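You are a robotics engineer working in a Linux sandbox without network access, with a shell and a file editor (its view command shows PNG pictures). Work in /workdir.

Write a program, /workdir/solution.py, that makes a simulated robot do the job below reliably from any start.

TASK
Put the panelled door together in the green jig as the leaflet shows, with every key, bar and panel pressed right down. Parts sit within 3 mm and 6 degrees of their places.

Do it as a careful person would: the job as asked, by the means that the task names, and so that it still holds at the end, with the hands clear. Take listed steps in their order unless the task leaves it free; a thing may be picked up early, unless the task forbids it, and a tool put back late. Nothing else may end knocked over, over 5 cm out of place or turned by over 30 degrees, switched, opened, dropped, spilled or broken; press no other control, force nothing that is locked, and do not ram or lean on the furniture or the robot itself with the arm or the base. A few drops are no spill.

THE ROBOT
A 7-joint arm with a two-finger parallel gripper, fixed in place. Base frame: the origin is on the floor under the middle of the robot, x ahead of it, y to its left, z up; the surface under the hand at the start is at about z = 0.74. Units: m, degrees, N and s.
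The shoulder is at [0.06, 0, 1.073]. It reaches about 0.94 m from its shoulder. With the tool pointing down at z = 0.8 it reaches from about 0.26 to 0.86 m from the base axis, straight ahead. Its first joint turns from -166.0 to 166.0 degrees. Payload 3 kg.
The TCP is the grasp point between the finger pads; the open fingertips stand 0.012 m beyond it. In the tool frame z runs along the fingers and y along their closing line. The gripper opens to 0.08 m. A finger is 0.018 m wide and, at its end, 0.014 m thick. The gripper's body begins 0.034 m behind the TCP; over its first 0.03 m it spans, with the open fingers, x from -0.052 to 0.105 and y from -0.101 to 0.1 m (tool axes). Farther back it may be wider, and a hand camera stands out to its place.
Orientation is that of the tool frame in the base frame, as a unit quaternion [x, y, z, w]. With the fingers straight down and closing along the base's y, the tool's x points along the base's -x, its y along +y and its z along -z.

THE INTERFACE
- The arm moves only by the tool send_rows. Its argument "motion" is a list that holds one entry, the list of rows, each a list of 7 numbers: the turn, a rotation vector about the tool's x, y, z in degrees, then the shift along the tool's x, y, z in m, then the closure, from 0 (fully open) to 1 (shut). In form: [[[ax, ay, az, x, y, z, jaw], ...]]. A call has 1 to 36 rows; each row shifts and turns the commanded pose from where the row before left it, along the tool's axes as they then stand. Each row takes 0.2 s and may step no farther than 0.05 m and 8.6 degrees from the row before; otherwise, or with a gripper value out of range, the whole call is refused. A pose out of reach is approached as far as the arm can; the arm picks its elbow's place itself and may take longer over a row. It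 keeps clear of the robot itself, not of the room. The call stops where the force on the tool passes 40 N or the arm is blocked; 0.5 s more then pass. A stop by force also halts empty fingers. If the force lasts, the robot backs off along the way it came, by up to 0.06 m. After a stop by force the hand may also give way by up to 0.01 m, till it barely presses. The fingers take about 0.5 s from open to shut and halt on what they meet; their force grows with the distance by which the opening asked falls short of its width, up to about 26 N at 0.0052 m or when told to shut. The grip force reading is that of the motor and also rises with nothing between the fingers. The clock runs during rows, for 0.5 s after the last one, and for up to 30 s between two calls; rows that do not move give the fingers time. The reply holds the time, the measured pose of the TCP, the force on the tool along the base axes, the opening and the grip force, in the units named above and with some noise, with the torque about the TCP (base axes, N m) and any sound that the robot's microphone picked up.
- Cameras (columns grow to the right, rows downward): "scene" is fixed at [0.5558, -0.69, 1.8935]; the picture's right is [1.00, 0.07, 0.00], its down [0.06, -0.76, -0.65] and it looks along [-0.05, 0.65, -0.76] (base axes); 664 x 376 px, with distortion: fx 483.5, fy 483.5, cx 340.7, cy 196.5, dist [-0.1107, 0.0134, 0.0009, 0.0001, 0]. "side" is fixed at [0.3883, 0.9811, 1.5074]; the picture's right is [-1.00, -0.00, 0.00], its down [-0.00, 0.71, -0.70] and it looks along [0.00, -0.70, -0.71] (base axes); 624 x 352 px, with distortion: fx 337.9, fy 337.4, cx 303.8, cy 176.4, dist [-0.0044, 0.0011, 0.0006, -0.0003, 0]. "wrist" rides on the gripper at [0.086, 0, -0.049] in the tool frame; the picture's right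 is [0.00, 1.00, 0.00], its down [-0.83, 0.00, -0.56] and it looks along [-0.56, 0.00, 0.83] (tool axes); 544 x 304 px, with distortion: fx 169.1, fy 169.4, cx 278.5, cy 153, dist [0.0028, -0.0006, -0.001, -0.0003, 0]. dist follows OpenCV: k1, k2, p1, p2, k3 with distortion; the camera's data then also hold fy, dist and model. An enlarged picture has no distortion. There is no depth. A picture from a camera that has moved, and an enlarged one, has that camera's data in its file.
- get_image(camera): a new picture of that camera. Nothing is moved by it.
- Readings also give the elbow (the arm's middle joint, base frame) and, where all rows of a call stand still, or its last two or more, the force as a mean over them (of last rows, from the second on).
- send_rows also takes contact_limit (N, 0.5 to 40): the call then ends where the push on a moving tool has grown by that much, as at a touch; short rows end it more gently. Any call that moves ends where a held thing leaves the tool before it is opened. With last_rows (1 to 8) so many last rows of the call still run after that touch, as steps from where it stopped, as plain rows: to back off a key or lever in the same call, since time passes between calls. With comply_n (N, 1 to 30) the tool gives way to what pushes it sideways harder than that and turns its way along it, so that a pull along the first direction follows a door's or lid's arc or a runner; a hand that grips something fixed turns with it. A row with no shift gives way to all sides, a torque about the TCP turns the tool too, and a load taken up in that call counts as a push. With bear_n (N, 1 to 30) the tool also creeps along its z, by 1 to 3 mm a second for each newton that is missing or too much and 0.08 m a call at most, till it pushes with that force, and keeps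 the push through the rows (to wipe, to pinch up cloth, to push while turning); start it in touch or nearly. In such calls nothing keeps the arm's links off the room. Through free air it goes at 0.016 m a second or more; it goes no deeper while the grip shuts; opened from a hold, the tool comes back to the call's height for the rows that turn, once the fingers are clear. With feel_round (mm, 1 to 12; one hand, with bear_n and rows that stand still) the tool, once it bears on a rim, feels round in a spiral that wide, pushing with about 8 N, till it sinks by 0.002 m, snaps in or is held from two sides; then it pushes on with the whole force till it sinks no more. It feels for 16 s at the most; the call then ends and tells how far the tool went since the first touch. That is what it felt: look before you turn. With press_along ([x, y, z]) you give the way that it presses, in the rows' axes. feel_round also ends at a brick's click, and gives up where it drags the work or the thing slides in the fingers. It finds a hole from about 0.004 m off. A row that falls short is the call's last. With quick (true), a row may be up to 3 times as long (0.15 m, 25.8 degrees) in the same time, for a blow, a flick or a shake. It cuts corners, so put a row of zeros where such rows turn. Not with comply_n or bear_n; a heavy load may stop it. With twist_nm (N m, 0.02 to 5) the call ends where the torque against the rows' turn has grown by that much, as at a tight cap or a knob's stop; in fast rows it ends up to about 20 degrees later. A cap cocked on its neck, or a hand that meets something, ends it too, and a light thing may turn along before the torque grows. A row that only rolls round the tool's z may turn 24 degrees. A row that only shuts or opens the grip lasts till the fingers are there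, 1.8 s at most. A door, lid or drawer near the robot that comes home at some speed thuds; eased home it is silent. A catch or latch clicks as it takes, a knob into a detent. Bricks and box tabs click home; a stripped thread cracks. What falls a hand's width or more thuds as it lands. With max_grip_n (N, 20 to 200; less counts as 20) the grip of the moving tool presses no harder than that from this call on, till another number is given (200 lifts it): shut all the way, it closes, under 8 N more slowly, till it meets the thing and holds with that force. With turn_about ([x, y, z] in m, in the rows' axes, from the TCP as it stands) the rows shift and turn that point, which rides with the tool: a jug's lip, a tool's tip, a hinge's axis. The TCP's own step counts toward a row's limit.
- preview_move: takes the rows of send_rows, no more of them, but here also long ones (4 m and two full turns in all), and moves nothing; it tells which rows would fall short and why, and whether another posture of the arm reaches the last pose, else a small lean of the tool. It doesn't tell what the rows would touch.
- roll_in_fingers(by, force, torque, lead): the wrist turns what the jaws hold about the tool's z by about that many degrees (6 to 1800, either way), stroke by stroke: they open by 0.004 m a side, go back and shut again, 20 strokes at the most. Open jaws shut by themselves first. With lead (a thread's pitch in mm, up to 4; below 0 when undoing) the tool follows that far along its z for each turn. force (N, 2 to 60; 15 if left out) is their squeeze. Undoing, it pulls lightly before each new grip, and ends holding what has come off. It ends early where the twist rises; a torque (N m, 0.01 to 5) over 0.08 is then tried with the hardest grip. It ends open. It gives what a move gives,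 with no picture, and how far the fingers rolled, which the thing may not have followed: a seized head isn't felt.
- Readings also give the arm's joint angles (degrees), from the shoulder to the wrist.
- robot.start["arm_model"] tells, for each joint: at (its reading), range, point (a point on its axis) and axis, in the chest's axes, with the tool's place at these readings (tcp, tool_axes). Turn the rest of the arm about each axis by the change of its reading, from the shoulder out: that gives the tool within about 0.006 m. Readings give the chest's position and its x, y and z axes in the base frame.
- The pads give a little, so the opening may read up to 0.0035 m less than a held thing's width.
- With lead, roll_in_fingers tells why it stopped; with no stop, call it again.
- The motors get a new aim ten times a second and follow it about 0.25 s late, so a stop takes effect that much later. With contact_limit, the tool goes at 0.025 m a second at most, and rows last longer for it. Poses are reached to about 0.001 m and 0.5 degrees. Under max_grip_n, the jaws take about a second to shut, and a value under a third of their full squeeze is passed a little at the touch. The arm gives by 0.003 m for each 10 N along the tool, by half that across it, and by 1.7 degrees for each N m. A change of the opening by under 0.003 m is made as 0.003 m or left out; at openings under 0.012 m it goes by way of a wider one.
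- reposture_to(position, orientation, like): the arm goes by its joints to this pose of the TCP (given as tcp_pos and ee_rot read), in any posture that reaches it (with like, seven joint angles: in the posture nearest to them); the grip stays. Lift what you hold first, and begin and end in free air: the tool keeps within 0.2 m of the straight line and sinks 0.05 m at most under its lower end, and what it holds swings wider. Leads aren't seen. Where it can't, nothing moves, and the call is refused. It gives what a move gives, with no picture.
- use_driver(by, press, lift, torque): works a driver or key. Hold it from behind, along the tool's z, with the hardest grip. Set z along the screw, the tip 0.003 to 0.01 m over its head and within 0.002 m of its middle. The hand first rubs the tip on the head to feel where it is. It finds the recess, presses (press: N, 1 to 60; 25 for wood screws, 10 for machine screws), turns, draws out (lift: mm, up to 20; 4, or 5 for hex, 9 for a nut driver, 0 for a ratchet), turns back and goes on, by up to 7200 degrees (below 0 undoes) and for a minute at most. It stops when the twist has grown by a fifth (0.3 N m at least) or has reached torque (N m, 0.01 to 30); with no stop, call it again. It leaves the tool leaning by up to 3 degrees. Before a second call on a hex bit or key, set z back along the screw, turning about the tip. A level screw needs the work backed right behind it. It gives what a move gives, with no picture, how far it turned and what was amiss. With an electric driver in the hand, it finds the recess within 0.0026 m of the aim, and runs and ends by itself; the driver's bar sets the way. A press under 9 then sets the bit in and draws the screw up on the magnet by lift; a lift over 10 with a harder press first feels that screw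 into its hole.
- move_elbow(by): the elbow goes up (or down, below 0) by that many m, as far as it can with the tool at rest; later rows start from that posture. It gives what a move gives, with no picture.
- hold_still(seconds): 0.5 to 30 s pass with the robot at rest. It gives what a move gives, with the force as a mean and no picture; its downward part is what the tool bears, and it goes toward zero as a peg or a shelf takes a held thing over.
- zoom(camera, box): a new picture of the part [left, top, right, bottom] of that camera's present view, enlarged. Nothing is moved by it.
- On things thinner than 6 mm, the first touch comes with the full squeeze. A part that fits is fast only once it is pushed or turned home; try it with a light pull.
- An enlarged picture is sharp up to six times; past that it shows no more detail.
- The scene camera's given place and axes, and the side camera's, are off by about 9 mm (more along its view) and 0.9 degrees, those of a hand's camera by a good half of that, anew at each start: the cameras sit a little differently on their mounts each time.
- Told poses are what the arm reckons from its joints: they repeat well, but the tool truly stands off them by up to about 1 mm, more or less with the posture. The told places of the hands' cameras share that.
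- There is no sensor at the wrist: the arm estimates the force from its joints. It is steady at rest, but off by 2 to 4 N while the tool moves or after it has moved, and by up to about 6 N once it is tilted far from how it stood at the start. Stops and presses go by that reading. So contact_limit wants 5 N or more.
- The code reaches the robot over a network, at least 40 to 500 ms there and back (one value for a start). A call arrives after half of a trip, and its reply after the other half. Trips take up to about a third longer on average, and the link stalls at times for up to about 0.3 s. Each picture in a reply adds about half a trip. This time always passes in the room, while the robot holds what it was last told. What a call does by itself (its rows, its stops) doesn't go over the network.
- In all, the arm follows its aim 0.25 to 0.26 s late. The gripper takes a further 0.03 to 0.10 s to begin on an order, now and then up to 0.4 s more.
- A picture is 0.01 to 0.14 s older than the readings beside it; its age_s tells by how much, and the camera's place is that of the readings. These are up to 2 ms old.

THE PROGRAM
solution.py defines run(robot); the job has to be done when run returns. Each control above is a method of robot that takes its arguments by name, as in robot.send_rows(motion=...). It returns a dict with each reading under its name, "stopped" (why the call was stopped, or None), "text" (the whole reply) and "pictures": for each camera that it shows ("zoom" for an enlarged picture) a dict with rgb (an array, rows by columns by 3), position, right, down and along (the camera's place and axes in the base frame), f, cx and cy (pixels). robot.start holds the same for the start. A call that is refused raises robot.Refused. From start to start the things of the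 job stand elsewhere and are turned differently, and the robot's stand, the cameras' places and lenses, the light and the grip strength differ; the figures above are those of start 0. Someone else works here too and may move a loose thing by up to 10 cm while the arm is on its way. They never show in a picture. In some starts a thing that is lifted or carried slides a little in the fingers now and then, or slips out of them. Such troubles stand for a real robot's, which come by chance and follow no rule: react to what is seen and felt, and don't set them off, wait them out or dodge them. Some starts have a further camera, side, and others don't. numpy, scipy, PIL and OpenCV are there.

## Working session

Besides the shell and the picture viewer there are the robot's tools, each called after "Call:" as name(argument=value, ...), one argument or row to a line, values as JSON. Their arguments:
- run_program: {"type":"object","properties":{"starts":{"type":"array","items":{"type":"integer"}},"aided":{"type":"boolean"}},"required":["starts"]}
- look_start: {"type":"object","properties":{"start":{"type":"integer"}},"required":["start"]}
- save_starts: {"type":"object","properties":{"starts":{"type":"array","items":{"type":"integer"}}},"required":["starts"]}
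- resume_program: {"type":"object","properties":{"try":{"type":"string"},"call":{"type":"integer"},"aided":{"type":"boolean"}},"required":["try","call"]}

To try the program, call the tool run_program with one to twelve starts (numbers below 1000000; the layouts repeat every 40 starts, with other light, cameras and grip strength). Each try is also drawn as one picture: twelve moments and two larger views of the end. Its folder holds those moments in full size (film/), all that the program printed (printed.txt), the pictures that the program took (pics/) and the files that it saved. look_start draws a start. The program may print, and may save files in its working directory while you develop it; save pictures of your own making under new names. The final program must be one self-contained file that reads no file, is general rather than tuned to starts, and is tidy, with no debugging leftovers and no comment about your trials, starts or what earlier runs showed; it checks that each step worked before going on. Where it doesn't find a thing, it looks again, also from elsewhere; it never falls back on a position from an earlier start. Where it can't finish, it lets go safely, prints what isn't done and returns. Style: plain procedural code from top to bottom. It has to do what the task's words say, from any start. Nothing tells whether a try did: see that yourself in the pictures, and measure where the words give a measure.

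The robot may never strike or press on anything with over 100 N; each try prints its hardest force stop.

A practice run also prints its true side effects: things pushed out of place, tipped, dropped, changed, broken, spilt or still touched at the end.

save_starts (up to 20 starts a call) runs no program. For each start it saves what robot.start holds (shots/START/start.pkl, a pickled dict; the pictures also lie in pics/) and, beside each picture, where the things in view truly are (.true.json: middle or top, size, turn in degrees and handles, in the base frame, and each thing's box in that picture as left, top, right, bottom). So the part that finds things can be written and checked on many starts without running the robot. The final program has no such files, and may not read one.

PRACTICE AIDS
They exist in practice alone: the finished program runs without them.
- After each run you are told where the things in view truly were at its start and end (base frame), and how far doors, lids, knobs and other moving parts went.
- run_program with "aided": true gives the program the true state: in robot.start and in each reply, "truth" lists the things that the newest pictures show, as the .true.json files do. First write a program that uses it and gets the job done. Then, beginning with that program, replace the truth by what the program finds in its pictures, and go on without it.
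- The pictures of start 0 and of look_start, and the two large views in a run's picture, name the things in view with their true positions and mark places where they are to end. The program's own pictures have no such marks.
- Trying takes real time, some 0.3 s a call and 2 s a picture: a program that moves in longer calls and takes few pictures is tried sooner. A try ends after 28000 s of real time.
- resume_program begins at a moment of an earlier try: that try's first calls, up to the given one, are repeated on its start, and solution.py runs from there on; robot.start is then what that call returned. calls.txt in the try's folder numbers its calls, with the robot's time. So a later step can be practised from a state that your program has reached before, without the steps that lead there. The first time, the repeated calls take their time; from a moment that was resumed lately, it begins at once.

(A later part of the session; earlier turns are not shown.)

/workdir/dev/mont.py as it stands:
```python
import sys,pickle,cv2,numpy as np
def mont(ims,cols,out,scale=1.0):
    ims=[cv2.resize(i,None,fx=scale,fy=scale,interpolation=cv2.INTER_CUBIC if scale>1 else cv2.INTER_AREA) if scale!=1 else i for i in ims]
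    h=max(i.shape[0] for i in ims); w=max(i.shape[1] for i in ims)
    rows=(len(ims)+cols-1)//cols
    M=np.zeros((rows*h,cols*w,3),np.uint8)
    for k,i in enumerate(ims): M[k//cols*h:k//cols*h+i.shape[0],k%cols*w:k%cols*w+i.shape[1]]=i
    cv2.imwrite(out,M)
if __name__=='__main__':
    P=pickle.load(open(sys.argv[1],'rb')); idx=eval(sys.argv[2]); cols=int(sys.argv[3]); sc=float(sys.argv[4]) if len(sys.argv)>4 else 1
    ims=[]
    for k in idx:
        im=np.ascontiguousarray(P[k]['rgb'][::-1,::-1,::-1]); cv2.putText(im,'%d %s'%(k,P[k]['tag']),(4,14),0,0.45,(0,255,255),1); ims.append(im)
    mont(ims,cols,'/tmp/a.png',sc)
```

Call:
run_program(
  starts=[32],
)

```text
start 32: the program ran to its end; ended at 190 s after 101 calls; force stops 0; side effects: none; picture: runs/008_start32/film.png
truly, at the start (base frame, m): long mitred stile middle [0.436, 0.342, 0.757], turned 3.0 degrees; short mitred rail middle [0.485, 0.208, 0.757], turned 3.0 degrees; short cross bar middle [0.419, -0.35, 0.754], turned 5.0 degrees; long mitred stile middle [0.439, 0.274, 0.757], turned 3.0 degrees; short mitred rail middle [0.489, 0.14, 0.757], turned 3.0 degrees; short cross bar middle [0.423, -0.39, 0.754], turned 5.0 degrees; long middle bar middle [0.435, -0.305, 0.757], turned 5.0 degrees; walnut panel middle [0.333, -0.507, 0.758], turned -85.0 degrees; walnut panel middle [0.483, -0.493, 0.758], turned -85.0 degrees; oak panel middle [0.408, -0.5, 0.758], turned -85.0 degrees; oak panel middle [0.567, -0.411, 0.758], turned -85.0 degrees; walnut panel middle [0.557, -0.486, 0.758], turned -85.0 degrees; walnut panel middle [0.317, -0.436, 0.758], turned -85.0 degrees; butterfly key middle [0.304, 0.192, 0.76], turned -97.0 degrees; butterfly key middle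 [0.307, 0.136, 0.76], turned -89.0 degrees; butterfly key middle [0.349, 0.195, 0.76], turned -81.0 degrees
truly, at the end (base frame, m): long mitred stile middle [0.436, 0.342, 0.757], turned 3.0 degrees; short mitred rail middle [0.485, 0.208, 0.757], turned 3.0 degrees; short cross bar middle [0.419, -0.35, 0.754], turned 5.0 degrees; long mitred stile middle [0.439, 0.274, 0.757], turned 3.0 degrees; short mitred rail middle [0.489, 0.14, 0.757], turned 3.0 degrees; short cross bar middle [0.423, -0.39, 0.754], turned 5.0 degrees; long middle bar middle [0.435, -0.305, 0.757], turned 5.0 degrees; walnut panel middle [0.333, -0.507, 0.758], turned -85.0 degrees; walnut panel middle [0.483, -0.493, 0.758], turned -85.0 degrees; oak panel middle [0.408, -0.5, 0.758], turned -85.0 degrees; oak panel middle [0.567, -0.411, 0.758], turned -85.0 degrees; walnut panel middle [0.557, -0.486, 0.758], turned -85.0 degrees; walnut panel middle [0.317, -0.436, 0.758], turned -85.0 degrees; butterfly key middle [0.304, 0.192, 0.76], turned -97.0 degrees; butterfly key middle [0.307, 0.136, 0.76], turned -89.0 degrees; butterfly key middle [0.349, 0.195, 0.76], turned -81.0 degrees
]
fly True [0.363 0.106 0.852] err [-0.6  0.2  0. ] [-0.12  0.13  0.3 ] None 131.5 [  12.   -6.    0.  165.   61.   35. -142.] [18.1, -6.0, -6.2, 165.4, 59.6, 34.5, -141.0]
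fly True [0.438 0.209 0.852] err [ 0.1  0.2 -0.6] [-0.27 -0.13  0.16] None 134.2 [  26.   18.    0.  129.    9.   63. -170.] [25.0, 17.7, 1.0, 128.9, 8.8, 62.7, -169.1]
fly True [0.4  0.   0.95] err [-0.5  0.4 -0.4] [ 0.11  0.03 -0.27] None 139.1 [  0. -25.   0. 165.   0.  41. -30.] [0.4, -25.5, -0.3, 164.8, -0.4, 40.7, -29.8]
fly True [ 0.427 -0.292  0.89 ] err [ 0.2 -0.  -0.1] [0.24 0.09 0.06] None 141.9 [-39.   5.   0. 143.   0.  32.  46.] [-37.9, 5.1, -0.6, 143.2, -0.1, 31.9, 46.5]
fly False [ 0.421 -0.231  0.853] err [0.  0.3 0.1] [ 0.04  0.22 -0.13] None 146.6 [-32.   5.   0. 151. -81.  24. 129.] [52.0, 26.7, -77.0, 158.4, -25.5, 1.6, 90.0]
fly True [ 0.434 -0.37   0.889] err [-0.   0.1  0.1] [-0.07 -0.01  0.08] None 151.6 [-51.  26.   0. 110.  19.  74.  24.] [-50.6, 25.8, -0.2, 109.5, 18.7, 73.8, 24.3]
fly True [ 0.392 -0.333  0.89 ] err [-0.1 -0.3 -0. ] [ 0.23  0.01 -0.16] None 155.3 [-45.   5.   0. 143.   0.  32. -50.] [-46.4, 5.2, 1.3, 143.2, -0.5, 31.5, -49.9]
fly True [ 0.439 -0.429  0.853] err [-0.  -0.4 -0.2] [0.2  0.14 0.16] None 159.8 [ -53.   35.    0.  100.   16.   72. -157.] [-54.0, 35.0, 0.8, 99.7, 15.8, 71.8, -156.5]
fly True [ 0.309 -0.332  0.873] err [-0.4  0.7 -0.1] [ 0.23  0.01 -0.16] None 164.2 [-53.   0.   0. 154.   0.  26. -58.] [-49.7, 0.2, -3.5, 153.8, -0.2, 25.9, -58.0]
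fly True [ 0.27  -0.336  0.857] err [-0.1  0.1  0.1] [ 0.17  0.18 -0.03] None 167.1 [ -57.    1.    0.  157.   55.   22. -114.] [-51.9, 0.6, -5.1, 157.2, 55.5, 21.2, -114.1]
fly True [ 0.315 -0.313  0.873] err [ 0.2 -0.1  0.4] [-0.08 -0.22  0.24] None 171.1 [-51.  -1.   0. 156.   0.  26. -11.] [-49.0, -1.5, -1.8, 155.8, 0.0, 25.5, -10.6]
fly True [ 0.376 -0.503  0.883] err [ 0.1 -0.2  0.4] [-0.1  -0.23 -0.04] None 173.8 [-58.  23.   0. 118.   0.  40. -63.] [-56.8, 22.6, -1.1, 117.8, 1.0, 39.6, -63.6]
fly True [ 0.4  -0.41  0.85] err [-0.2  0.3 -0.3] [-0.11  0.06 -0.09] None 179.5 [-54.  18.   0. 135. -85.  15. 113.] [-52.3, 17.9, -1.5, 134.6, -85.1, 14.5, 112.8]
fly True [ 0.412 -0.541  0.88 ] err [0.3 0.6 0.4] [-0.01 -0.21 -0.07] None 183.3 [-61.  50.   0.  69.  13.  92.  21.] [-60.6, 49.7, -0.7, 69.6, 13.2, 91.3, 20.4]
fly True [ 0.416 -0.59   0.85 ] err [-0.5 -0.1  0.5] [-0.27  0.05 -0.05] None 189.1 [ -62.   63.    0.   50.   11.   95. -159.] [-63.2, 63.2, 1.9, 49.4, 9.4, 95.3, -158.6]
```

```bash
cd /workdir; python3 dev/mont.py runs/008_start32/pics.pkl "[12,13,14,15,16,17,20,22,24]" 3 1.2;  cp /tmp/a.png /tmp/b.png; python3 dev/mont.py runs/008_start32/pics.pkl "[33,34,35,36,37,38,8,9,10]" 3 1.2
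```

```text
(no output)
```

View /tmp/b.png

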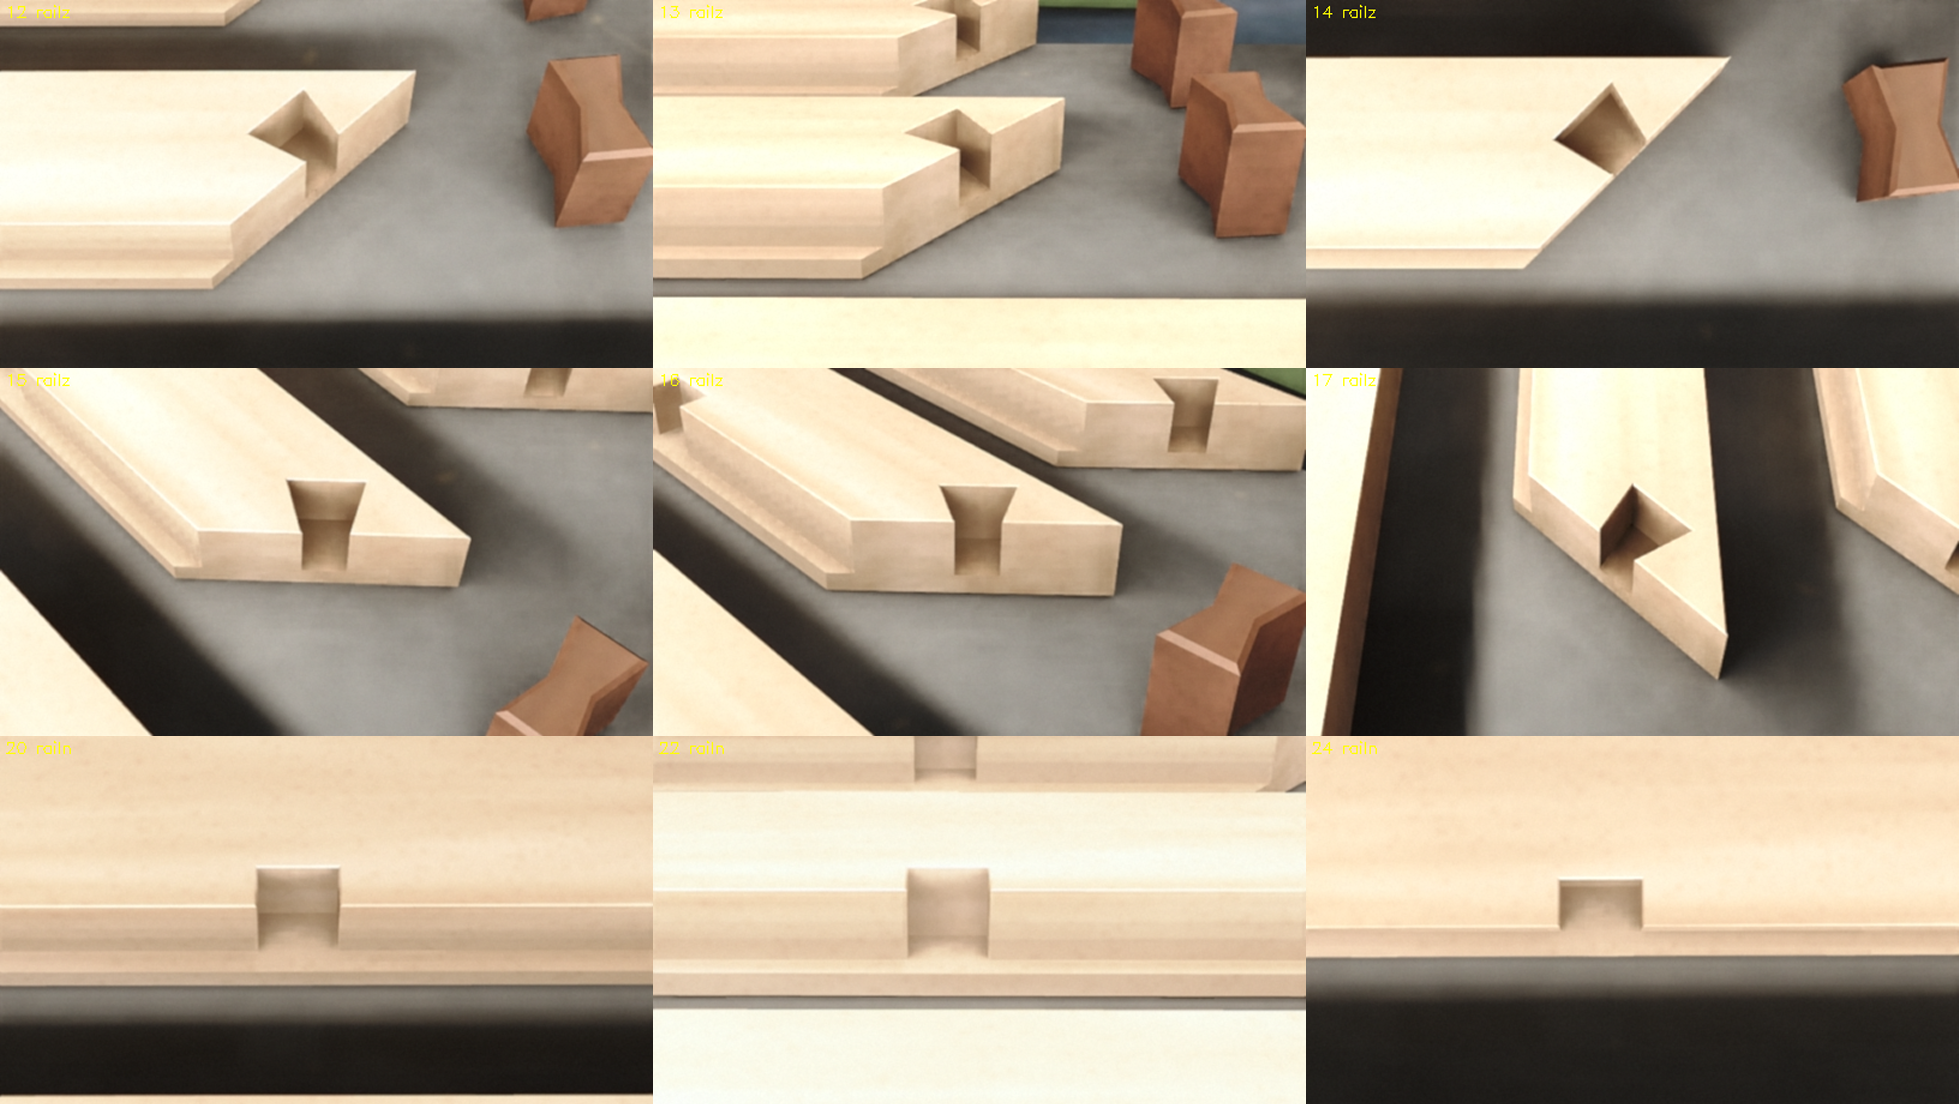

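View /tmp/a.png

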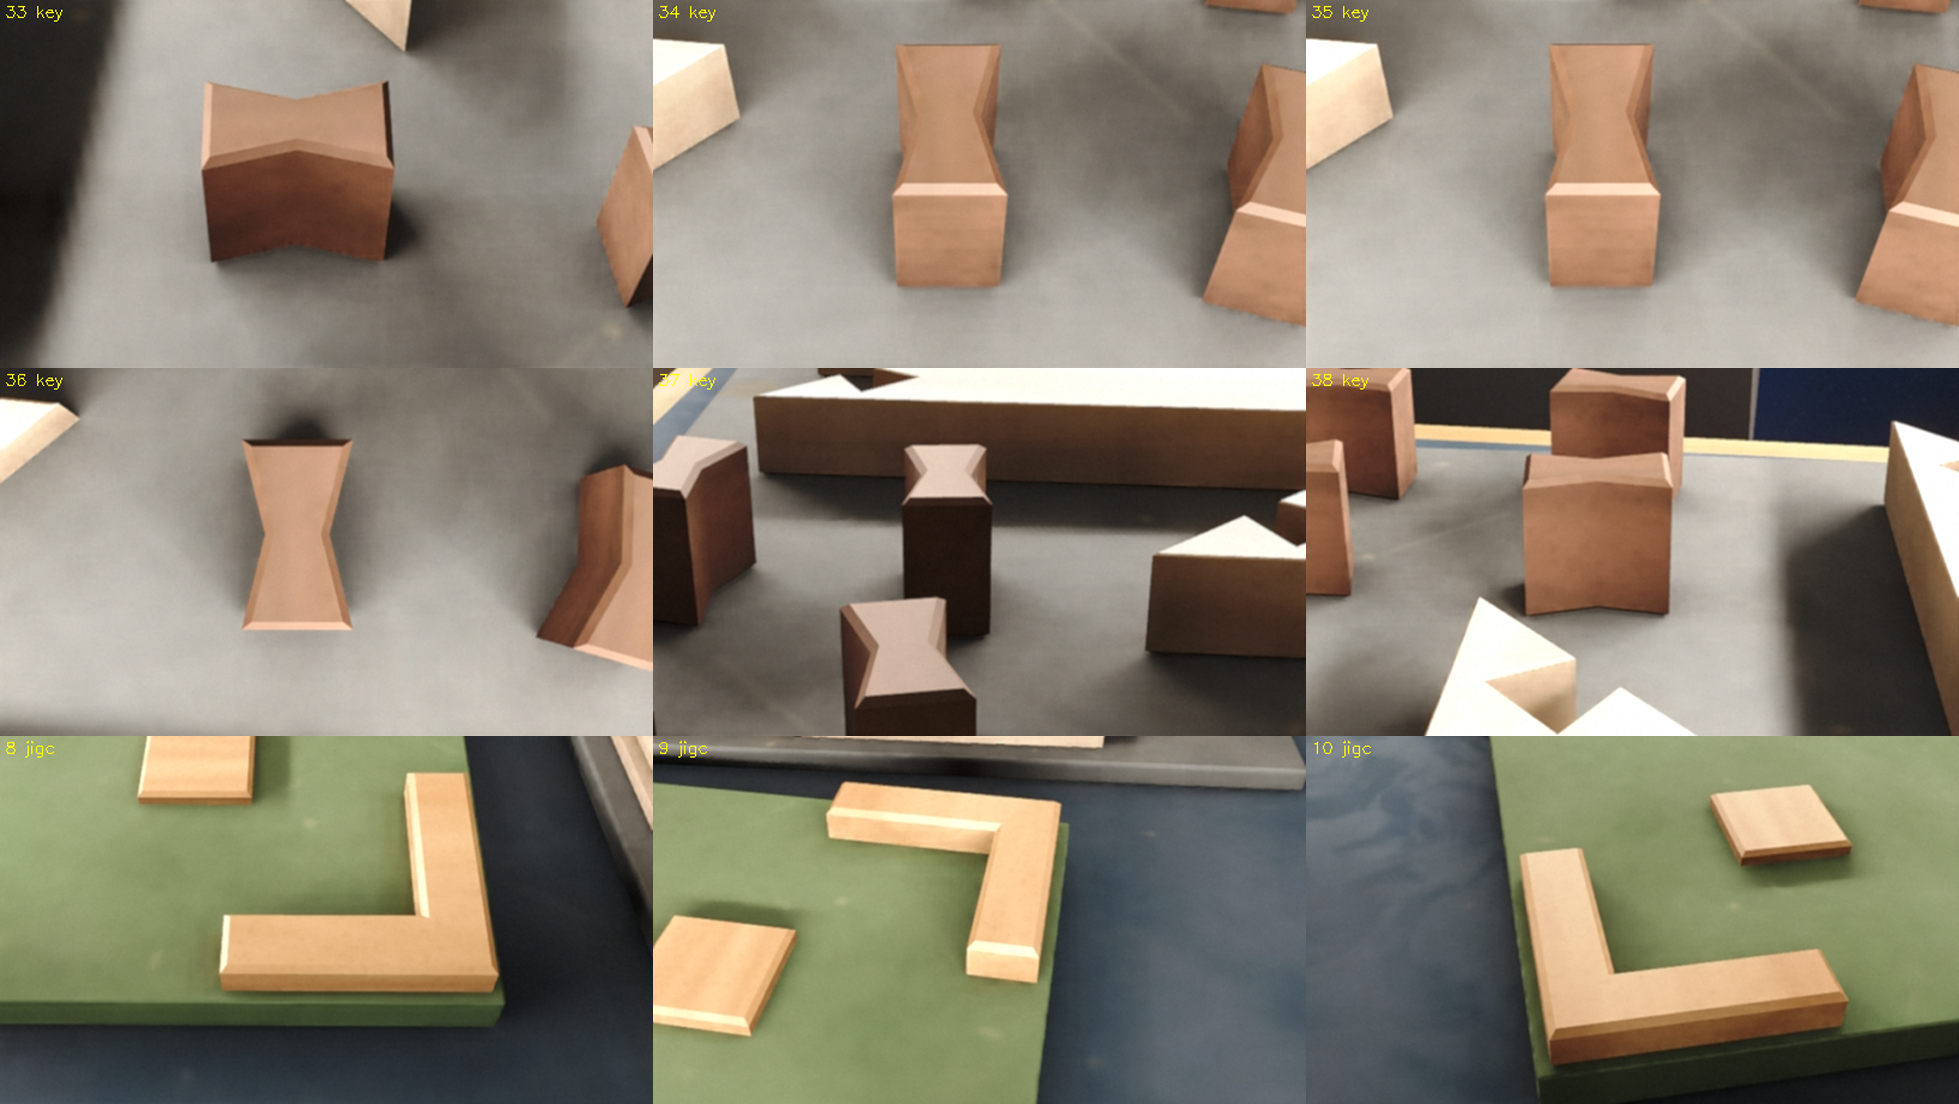

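```bash
cd /workdir; python3 dev/mont.py runs/008_start32/pics.pkl "[39,41,43,42,48,44,49,50,51,52,53,54]" 3 1.2; grep -n refused runs/008_start32/printed.txt
```

```text
29:refused False [ 53.  10.   0. 142. -27.  53. 155.] it found no way there; nothing moved
```

View /tmp/a.png

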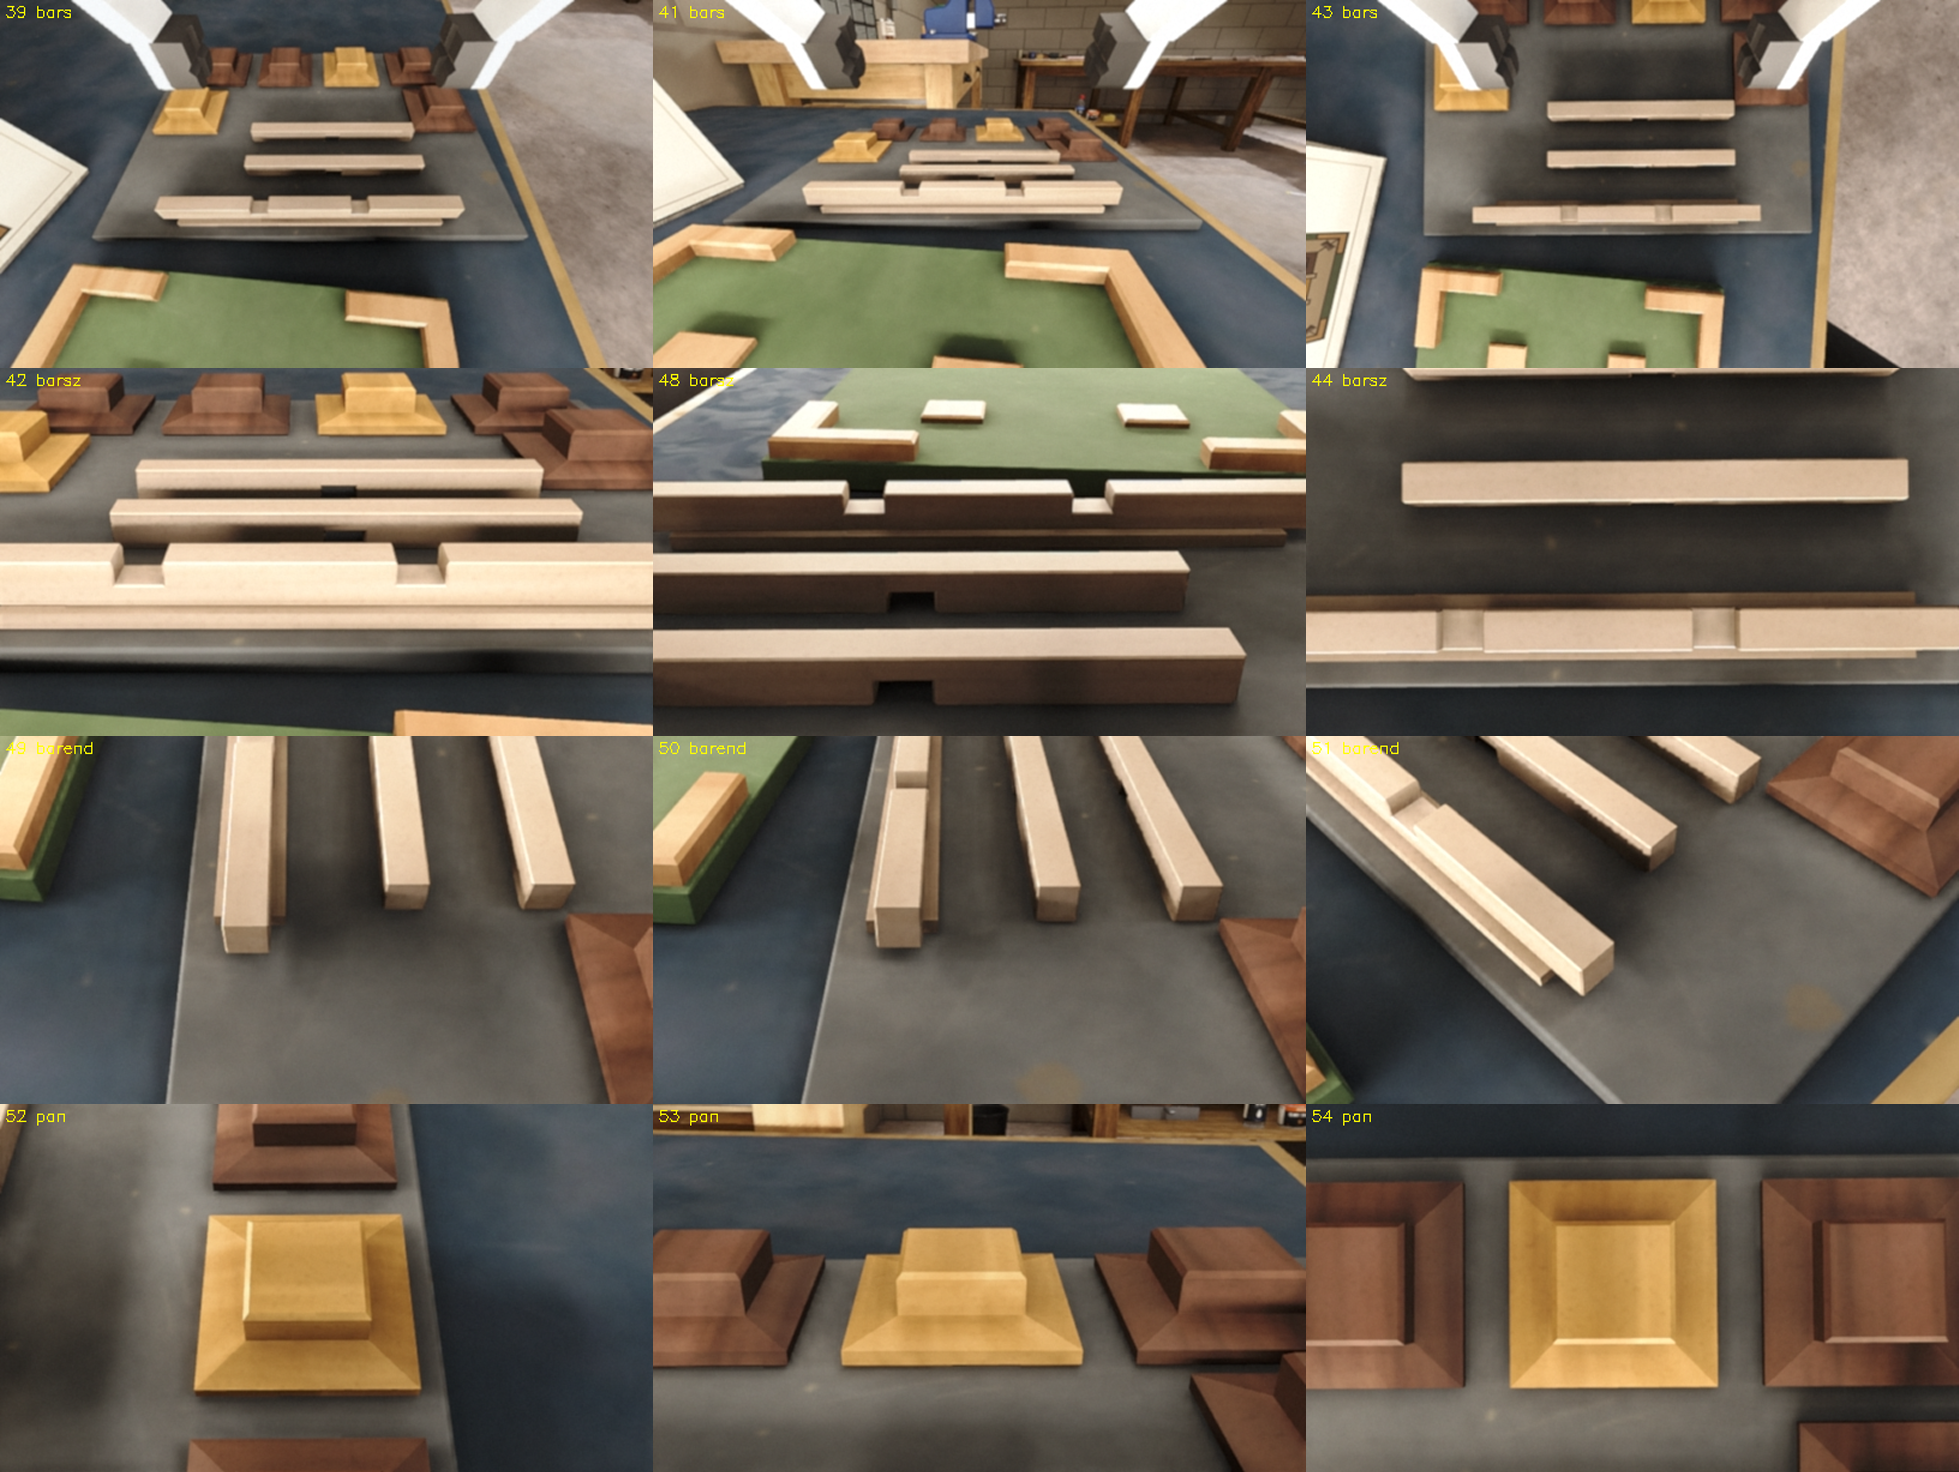

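```bash
cd /workdir; python3 - <<'E'
import pickle,numpy as np
from scipy.spatial.transform import Rotation as Rot
P=pickle.load(open('runs/008_start32/pics.pkl','rb'))
N=np.array([[0,1,0],[-0.8265,0,-0.563],[-0.563,0,0.8265]]).T
A=[]
for p in P:
    C=np.array([p['right'],p['down'],p['along']]).T
    A.append(np.r_[p['tR'].T@(p['position']-p['tp'])*1000,Rot.from_matrix(N.T@p['tR'].T@C).as_rotvec(degrees=True)])
A=np.array(A); print(np.round(A[::5],2)); print(A.mean(0),A.std(0))
print([(p['f'],p['cx'],p['cy'],p['rgb'].shape) for p in P[:3]+P[33:34]])
for s in range(0,40,4):
    d=pickle.load(open(f'shots/{s}/start.pkl','rb')); p=d['pictures']['wrist']; R=Rot.from_quat(d['ee_rot']).as_matrix()
    C=np.array([p['right'],p['down'],p['along']]).T
    print(s,np.round(R.T@(p['position']-d['tcp_pos'])*1000,1),np.round(Rot.from_matrix(N.T@R.T@C).as_rotvec(degrees=True),2))
E
```

```text
[[ 8.570e+01  4.000e-01 -4.910e+01  1.000e-02  9.000e-02  2.100e-01]
 [ 8.681e+01  1.000e+00 -4.886e+01 -0.000e+00  7.000e-02  6.000e-02]
 [ 8.487e+01 -3.800e-01 -4.894e+01 -4.000e-02 -1.400e-01  7.000e-02]
 [ 8.580e+01  1.050e+00 -4.922e+01  1.000e-01 -0.000e+00  2.200e-01]
 [ 8.677e+01  4.100e-01 -4.928e+01  1.100e-01  5.000e-02  1.000e-01]
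 [ 8.516e+01  8.600e-01 -4.937e+01  9.000e-02 -5.000e-02  2.300e-01]
 [ 8.666e+01  7.300e-01 -4.894e+01  5.000e-02 -6.000e-02  1.500e-01]
 [ 8.677e+01  5.600e-01 -4.918e+01  4.000e-02  5.000e-02  1.000e-01]
 [ 8.703e+01  5.900e-01 -4.946e+01  8.000e-02  6.000e-02  2.000e-02]
 [ 8.524e+01  1.070e+00 -4.949e+01  4.000e-02  3.000e-02  2.500e-01]
 [ 8.519e+01  1.140e+00 -4.900e+01  0.000e+00 -8.000e-02  1.500e-01]
 [ 8.500e+01 -3.700e-01 -4.863e+01 -5.000e-02 -1.400e-01  3.000e-02]]
[ 8.59894403e+01  4.76599002e-01 -4.92213923e+01  6.67474680e-02
 -4.20762892e-02  1.27568030e-01] [0.74124606 0.63686737 0.35948764 0.06435049 0.08618005 0.06629828]
[(169.2, 278.1, 153.9, (307, 544, 3)), (236.9, 281.3, 155.2, (307, 544, 3)), (236.9, 281.3, 155.2, (307, 544, 3)), (1011.1, 313.7, 162.5, (307, 544, 3))]
0 [ 86.9   0.4 -49.2] [ 0.14 -0.02 -0.03]
4 [ 86.7  -1.1 -49.2] [0.   0.09 0.03]
8 [ 86.3   0.9 -48.6] [ 0.04 -0.07  0.05]
12 [ 85.4   0.6 -49.2] [0.03 0.03 0.08]
16 [ 86.6   0.9 -49.2] [ 0.14 -0.02 -0.07]
20 [ 86.7   0.9 -49. ] [ 0.07 -0.05  0.03]
24 [ 87.1   0.6 -49.2] [-0.02 -0.01  0.02]
28 [ 86.6  -1.  -49.1] [0.08 0.06 0.04]
32 [ 85.1   0.9 -49.2] [-0.    0.03  0.1 ]
36 [ 85.5   0.9 -49.5] [ 0.1   0.05 -0.08]
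```

```bash
cd /workdir; python3 - <<'E'
import pickle,numpy as np
np.set_printoptions(suppress=True,linewidth=200)
from scipy.spatial.transform import Rotation as Rot
P=pickle.load(open('runs/008_start32/pics.pkl','rb'))
N=np.array([[0,1,0],[-0.8265,0,-0.563],[-0.563,0,0.8265]]).T
last=None
for p in P:
    if last is not None and (p['tp']==last).all(): continue
    last=p['tp']
    C=np.array([p['right'],p['down'],p['along']]).T
    d=(p['position']-p['tp']-p['tR']@[0.086,0,-0.049])*1000
    print(np.round(p['tp'],3),np.round(p['q']),np.round(d,1),np.round(Rot.from_matrix(C@N.T@p['tR'].T).as_rotvec(degrees=True),2))
E
```

```text
[ 0.4  -0.15  1.  ] [-24. -26.  -0. 156.  -0.  50. -24.] [0.3 0.4 0.1] [ 0.19  0.01 -0.13]
[ 0.385 -0.085  0.916] [-14. -20.  -0. 167.  -0.  34. -14.] [ 0.7  1.3 -0.3] [ 0.16 -0.   -0.05]
[ 0.461 -0.085  0.926] [-13.   3.   3. 136.  -5.  66.  -7.] [0.3 0.9 0.4] [ 0.02 -0.08 -0.14]
[ 0.417 -0.163  0.949] [-24. -16.  -0. 156.   0.  39. -95.] [0.5 1.1 0.3] [-0.04  0.05 -0.24]
[ 0.417 -0.008  0.948] [ -1. -22.  -0. 162.   0.  40.  69.] [0.7 0.7 0.5] [ 0.12  0.01 -0.07]
[ 0.45  -0.099  0.926] [-19.  -2.  -2. 143.  22.  58.  34.] [0.7 1.1 0.2] [ 0.03 -0.08 -0.05]
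[ 0.45  -0.07   0.926] [ -8.  -7.   6. 150. -31.  49. -49.] [0.5 0.4 0.3] [ 0.04 -0.    0.01]
[ 0.548 -0.103  0.982] [  -7.   -2.   -5.  135.    0.   47. -182.] [0.5 1.2 0.1] [ 0.02 -0.04 -0.17]
[ 0.338 -0.205  0.871] [-34.  -9.  -3. 166.  -1.  23. -36.] [0.8 0.8 0.4] [ 0.01  0.1  -0.04]
[ 0.355 -0.15   0.86 ] [-34.  -9.   2. 170. -50.  14.  97.] [0.9 0.4 0.4] [ 0.13 -0.   -0.11]
[ 0.355 -0.26   0.86 ] [ -29.    2.  -15.  151.   22.   37. -143.] [0.6 1.  0.2] [ 0.03 -0.04 -0.16]
[ 0.42  -0.215  0.861] [ -28.    8.   -1.  143.   -7.   44. -194.] [0.4 0.3 0.2] [ 0.07 -0.1  -0.39]
[0.404 0.232 0.876] [-52. -80.  89. 146.  84.  82.  69.] [0.8 0.9 0.9] [ 0.1  -0.14 -0.12]
[0.401 0.278 0.854] [126.  64. -78. 134.  50.  65.  97.] [0.5 0.8 0.4] [ 0.16  0.01 -0.16]
[0.407 0.17  0.874] [ 22.  -3.  -0. 158.  64.  32.  51.] [0.7 0.7 0.1] [ 0.14 -0.01 -0.2 ]
[0.385 0.222 0.876] [ 24.  -3.  10. 157.   1.  26.  74.] [0.8 0.7 0.2] [ 0.16 -0.   -0.18]
[0.355 0.246 0.86 ] [-39. -28.  96. 159.  24.  22.  74.] [0.7 1.  0.5] [ 0.19  0.05 -0.06]
[0.378 0.204 0.876] [ 32.  -6.   1. 160.   0.  25.  30.] [0.5 1.2 0.4] [ 0.07 -0.   -0.16]
[0.406 0.178 0.876] [ 34.  -4.  -7. 158.  -2.  26. -64.] [0.8 1.  0.3] [-0.03 -0.03 -0.14]
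[0.484 0.247 0.876] [ 33.  10.  -3. 140.   1.  31. 116.] [0.4 0.8 0.3] [ 0.11 -0.1  -0.06]
[0.481 0.293 0.854] [108.  56. -70. 121.  38.  60. 102.] [0.9 0.7 0.1] [ 0.12 -0.01 -0.14]
[0.486 0.185 0.875] [ 20.   7.  -2. 144.  59.  35.  54.] [0.7 1.  0. ] [ 0.16 -0.01 -0.17]
[0.459 0.219 0.876] [ 28.   5.   0. 146.  -1.  29.  26.] [0.8 0.9 0.4] [ 0.09  0.1  -0.22]
[0.434 0.38  0.892] [ 88.  18. -42. 130.  20.  38. 119.] [0.6 0.5 0.7] [ 0.11 -0.1  -0.08]
[0.438 0.309 0.894] [ 38.   6.  -0. 144.  65.  27.  66.] [0.7 0.5 0.3] [ 0.06  0.05 -0.16]
[0.438 0.304 0.893] [ 34.   7.   5. 140.  -1.  33. -54.] [0.7 1.1 0.3] [-0.04  0.02 -0.21]
[0.34  0.193 0.852] [ 32.  -6.   3. 167.   1.  19.  25.] [0.5 1.  0.5] [-0.04  0.07 -0.05]
[0.347 0.204 0.851] [ 30.  -4.   6. 165.   1.  19. 116.] [0.5 0.8 0.2] [ 0.05 -0.09 -0.09]
[0.356 0.154 0.842] [ 29.  -2.  -9. 164.  72.  34.  34.] [0.5 1.  0.1] [ 0.09  0.07 -0.14]
[0.362 0.106 0.852] [  18.   -6.   -6.  165.   60.   34. -141.] [0.7 1.  0.1] [ 0.07  0.02 -0.04]
[0.438 0.209 0.851] [  25.   18.    1.  129.    9.   63. -169.] [0.5 0.3 0.8] [ 0.09 -0.17 -0.26]
[ 0.427 -0.292  0.89 ] [-38.   5.  -1. 143.  -0.  32.  46.] [0.5 1.  0.5] [ 0.09 -0.05 -0.02]
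[ 0.421 -0.231  0.853] [ 52.  27. -77. 158. -26.   2.  90.] [0.5 0.8 0.3] [ 0.15 -0.02 -0.11]
[ 0.434 -0.37   0.889] [-51.  26.  -0. 110.  19.  74.  24.] [0.8 0.9 0.3] [ 0.1   0.04 -0.1 ]
[ 0.392 -0.334  0.89 ] [-46.   5.   1. 143.  -0.  32. -50.] [0.7 1.1 0.5] [ 0.16  0.05 -0.19]
[ 0.439 -0.429  0.853] [ -54.   35.    1.  100.   16.   72. -156.] [0.6 1.2 0.4] [ 0.04 -0.02 -0.17]
[ 0.308 -0.332  0.873] [-50.   0.  -4. 154.  -0.  26. -58.] [1.1 0.5 0.4] [ 0.14  0.04 -0.17]
[ 0.27  -0.336  0.857] [ -52.    1.   -5.  157.   56.   21. -114.] [0.7 1.2 0.3] [ 0.07  0.01 -0.15]
[ 0.315 -0.313  0.874] [-49.  -2.  -2. 156.   0.  26. -11.] [ 0.7  1.  -0.2] [ 0.1   0.02 -0.12]
[ 0.376 -0.503  0.883] [-57.  23.  -1. 118.   1.  40. -64.] [0.6 1.3 0.1] [-0.07 -0.   -0.19]
[ 0.4  -0.41  0.85] [-52.  18.  -2. 135. -85.  14. 113.] [0.6 0.6 0.5] [ 0.14 -0.1  -0.1 ]
[ 0.412 -0.54   0.88 ] [-61.  50.  -1.  70.  13.  91.  20.] [0.3 0.5 0.5] [ 0.06 -0.01 -0.21]
[ 0.415 -0.59   0.85 ] [ -63.   63.    2.   49.    9.   95. -159.] [0.3 1.1 0.2] [ 0.05 -0.03 -0.14]
```

```bash
cd /workdir; mkdir -p src; cat > src/10_geom.py <<'E'
# ---------------------------------------------------------------- poses (4 x 4, lengths in mm)

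def pose(at=(0, 0, 0), yaw=0.0):
    T = turn((0, 0, yaw))
    T[:3, 3] = at
    return T


def turn(degrees):
    T = np.eye(4)
    T[:3, :3] = Rotation.from_rotvec(degrees, degrees=True).as_matrix()
    return T


def inv(T):
    return np.linalg.inv(T)


def apply(T, points):
    return np.asarray(points, float) @ T[:3, :3].T + T[:3, 3]


def twist(v):
    """The pose of a shift (mm) and a rotation vector (degrees)."""
    return pose(v[:3]) @ turn(v[3:])


def untwist(T):
    return np.r_[T[:3, 3], Rotation.from_matrix(T[:3, :3]).as_rotvec(degrees=True)]


def yaw_of(T):
    return np.degrees(np.arctan2(T[1, 0], T[0, 0]))


def lean_of(T):
    return np.degrees(np.arccos(np.clip(T[2, 2], -1, 1)))


def unit(v):
    return v / (np.linalg.norm(v, axis=-1, keepdims=True) + 1e-12)


# ---------------------------------------------------------------- solids made of convex pieces

def plane(normal, point):
    n = unit(np.array(normal, float))
    return np.r_[n, -n @ point]


def prism(outline, z0, z1, bevel=0.0, rise=None):
    """Planes round a convex, anticlockwise outline; the top rim may be bevelled."""
    rise = bevel if rise is None else rise
    planes = [plane((0, 0, -1), (0, 0, z0)), plane((0, 0, 1), (0, 0, z1))]
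    for a, b in zip(outline, outline[1:] + outline[:1]):
        n = unit(np.array([b[1] - a[1], a[0] - b[0]], float))
        planes.append(plane((*n, 0), (*a, 0)))
        if bevel:
            planes.append(plane((*(n * rise), bevel), (*a, z1 - rise)))
    return np.array(planes)


def block(x0, x1, y0, y1, z0, z1, bevel=0.0, rise=None):
    (x0, x1), (y0, y1) = sorted((x0, x1)), sorted((y0, y1))
    return prism([(x0, y0), (x1, y0), (x1, y1), (x0, y1)], z0, z1, bevel, rise)


def piece_edges(planes):
    """Ends of the edges of a convex piece."""
    i, j = np.triu_indices(len(planes), 1)
    along = np.cross(planes[i, :3], planes[j, :3])
    crossing = np.linalg.norm(along, axis=1) > 1e-3
    i, j, along = i[crossing], j[crossing], unit(along[crossing])
    foot = np.linalg.solve(np.stack([planes[i, :3], planes[j, :3], along], 1),
                           np.stack([-planes[i, 3], -planes[j, 3], 0 * i], 1)[..., None])[..., 0]
    lo, hi = clip_lines(foot @ planes[:, :3].T + planes[:, 3] - 1e-6, along @ planes[:, :3].T)
    real = hi - lo > 0.05
    return (foot + lo[:, None] * along)[real], (foot + hi[:, None] * along)[real]


def clip_lines(offset, slope):
    """The stretch of each line on which offset + t * slope < 0 for all planes (last axis)."""
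    slope = np.where(np.abs(slope) < 1e-9, 1e-12, slope)
    t = -offset / slope
    return np.where(slope < 0, t, -1e6).max(-1), np.where(slope > 0, t, 1e6).min(-1)


def cut(pieces, hole):
    """The convex pieces that are left when a convex hole is taken out."""
    left = []
    for piece in pieces:
        if not has_volume(np.vstack([piece, hole])):
            left.append(piece)
            continue
        for k in range(len(hole)):
            rest = np.vstack([piece, hole[:k], -hole[k:k + 1]])
            if has_volume(rest):
                left.append(rest)
    return left


def has_volume(planes):
    return len(piece_edges(planes + (0, 0, 0, 0.02))[0]) >= 6


def inside(model, points, margin=0.0):
    depth = np.einsum('...c,kmc->...km', points, model['planes'][..., :3]) + model['planes'][..., 3]
    return (depth.max(-1) < margin).any(-1)


def solid(pieces, spacing=2.0):
    """A model: planes and corners of its pieces, and points with directions along its true edges."""
    corners = [np.unique(np.vstack(piece_edges(p)).round(3), axis=0) for p in pieces]
    pieces = [np.unique(p[(np.abs(c @ p[:, :3].T + p[:, 3]) < 0.01).sum(0) >= 3].round(9), axis=0)
              for p, c in zip(pieces, corners)]
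    most = max(len(p) for p in pieces)
    model = {'planes': np.array([np.vstack([p] + [p[:1]] * (most - len(p))) for p in pieces]), 'corners': corners}
    ring = np.radians(np.arange(2.1, 360, 10))[:, None]
    points, ways = [], []
    for piece in pieces:
        for a, b in zip(*piece_edges(piece)):
            count = int(round(np.linalg.norm(b - a) / spacing))
            along = unit(b - a)
            u = unit(np.cross(along, (0.3, 0.5, 0.8)))
            spots = a + (b - a) * (np.arange(count)[:, None] + 0.5) / max(count, 1)
            filled = inside(model, spots[:, None] + 0.1 * (np.cos(ring) * u + np.sin(ring) * np.cross(along, u))).sum(1)
            for spot in spots[(filled != len(ring) // 2) & (filled != len(ring))]:
                points.append(spot)
                ways.append(along)
    points, ways = np.array(points), np.array(ways)
    twins = [j for i, j in cKDTree(points).query_pairs(0.3 * spacing)
             if np.linalg.norm(np.cross(points[j] - points[i], ways[i])) < 0.05 and abs(ways[i] @ ways[j]) > 0.999]
    model['points'], model['ways'] = np.delete(points, twins, 0), np.delete(ways, twins, 0)
    model['low'], model['high'] = np.vstack(corners).min(0), np.vstack(corners).max(0)
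    return model


def hidden(points, eye, bodies):
    """Which points the bodies, pairs of model and pose, hide from the eye."""
    result = np.zeros(len(points), bool)
    for model, T in bodies:
        start, end = apply(inv(T), points), apply(inv(T), eye)
        way = unit(end - start)
        lo, hi = clip_lines(np.hstack([model['low'] - start, start - model['high']]), np.hstack([-way, way]))
        near = np.flatnonzero(~result & (hi > np.maximum(lo, 0)))
        normals = model['planes'][..., :3]
        lo, hi = clip_lines(np.einsum('nc,kmc->nkm', start[near], normals) + model['planes'][..., 3] + 0.01,
                            np.einsum('nc,kmc->nkm', way[near], normals))
        result[near] = (hi > np.maximum(lo, 0) + 0.02).any(1)
    return result

E
cat > dev/meas.py <<'E'
import sys,pickle,cv2,numpy as np,time
from scipy.spatial.transform import Rotation
from scipy.spatial import cKDTree
np.set_printoptions(suppress=True,linewidth=200,precision=2)
exec(open('/workdir/src/10_geom.py').read())
def member(L,notches):
    h=L/2
    P=[prism([(-h,-20),(h,-20),(h-40,20),(-h+40,20)],0,5),prism([(-h,-20),(h,-20),(h-36,16),(-h+36,16)],5,18)]
    for x in notches: P=cut(P,block(x-6.5,x+6.5,8.5,30,5,30))
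    for s in (1,-1):
        c=np.array([s*(h-18),-2.]); n=np.array([-s,-1.])/2**.5; t=np.array([s,-1.])/2**.5*s
        o=[tuple(c+n*a+t*b) for a,b in ((-2,4.0),(12.5,7.6),(12.5,-7.6),(-2,-4.0))]
        ar=sum(o[i][0]*o[(i+1)%4][1]-o[i][1]*o[(i+1)%4][0] for i in range(4))
        P=cut(P,prism(o if ar>0 else o[::-1],5,30))
    return P
def keyp():
    P=[]
    for s in (1,-1):
        p=prism([(0,-4*s),(12*s,-7*s),(12*s,7*s),(0,4*s)],0,25,1.2)
        P.append(p[:-1])
    return P
def jigp():
    P=[block(-157,157,-120,120,-12,0)]
    for sx in (1,-1):
        for sy in (1,-1):
            P+=[block(sx*100,sx*156,sy*105,sy*119,0,8,1.5),block(sx*142,sx*156,sy*63,sy*119,0,8,1.5),block(sx*62,sx*86,sy*25,sy*49,0,5,1.5)]
    return P
M={'stile':member(282,(-37,37)),'rail':member(208,(0,)),'key':keyp(),'jig':jigp(),
 'middle':cut(cut([block(-112,112,-6,6,5,18),block(-100.5,100.5,-10,10,0,5)],block(30.5,43.5,-9,9,11.5,30)),block(-30.5,-43.5,-9,9,11.5,30)),
 'cross':cut([block(-75,75,-6,6,0,13)],block(-6.5,6.5,-9,9,-5,6.5)),
 'panel':[block(-30.5,30.5,-30.5,30.5,0,8,13,4),block(-17.5,17.5,-17.5,17.5,8,20,1.5)]}
t=time.time()
M={k:solid(v,1.0 if k in('key',) else 1.5) for k,v in M.items()}
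print(time.time()-t,{k:(m['planes'].shape,len(m['points'])) for k,m in M.items()})
def mkview(p):
    T=np.eye(4); T[:3,:3]=Rotation.from_matrix(np.array([p['right'],p['down'],p['along']]).T).as_matrix(); T[:3,3]=np.array(p['position'])*1000
    return dict(img=p['rgb'].astype(np.float32),T=T,f=p['f'],c=np.array([p['cx'],p['cy']]),tag=p.get('tag'))
def proj(v,C,P):
    q=apply(inv(C),P); return q[:,:2]/np.maximum(q[:,2:],1)*v['f']+v['c']
def draw(v,C,bodies,sc=2):
    im=cv2.resize(np.ascontiguousarray(v['img'].astype(np.uint8)[...,::-1]),None,fx=sc,fy=sc,interpolation=cv2.INTER_CUBIC)
    for m,T in bodies:
        P=apply(T,m['points']); uv=proj(v,C,P); ok=(uv>0).all(1)&(uv<[544,307]).all(1); P=P[ok]; uv=uv[ok]
        uv=uv[~hidden(P,C[:3,3],bodies)]
        for u in ((uv+.5)*sc-.5): cv2.circle(im,(int(round(u[0]*16)),int(round(u[1]*16))),12,(255,0,255),-1,cv2.LINE_AA,4)
    return np.ascontiguousarray(im[::-1,::-1])
B=[('jig',pose((452,-78,752),-92)),('stile',pose((436,342,748),3)),('stile',pose((439,274,748),3)),('rail',pose((485,208,748),3)),('rail',pose((489,140,748),3)),
 ('cross',pose((419,-350,748),5)),('cross',pose((423,-390,748),5)),('middle',pose((435,-305,748),5)),
 ('key',pose((304,192,748),-97)),('key',pose((307,136,748),-89)),('key',pose((349,195,748),-81))]+[('panel',pose((x,y,748),-85)) for x,y in ((333,-507),(483,-493),(408,-500),(567,-411),(557,-486),(317,-436))]
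if __name__=='__main__':
    sys.path.insert(0,'dev'); from mont import mont
    P=pickle.load(open('runs/008_start32/pics.pkl','rb')); V=[mkview(p) for p in P]
    mont([draw(V[k],V[k]['T'],[(M[n],T) for n,T in B],1.5) for k in (2,4,12,43)],2,'/tmp/a.png')
E
python3 dev/meas.py
```

```text
0.549454927444458 {'stile': ((9, 8, 4), 1423), 'rail': ((8, 8, 4), 1068), 'key': ((2, 9, 4), 374), 'jig': ((13, 10, 4), 4172), 'middle': ((5, 6, 4), 1356), 'cross': ((3, 6, 4), 512), 'panel': ((2, 10, 4), 696)}
```

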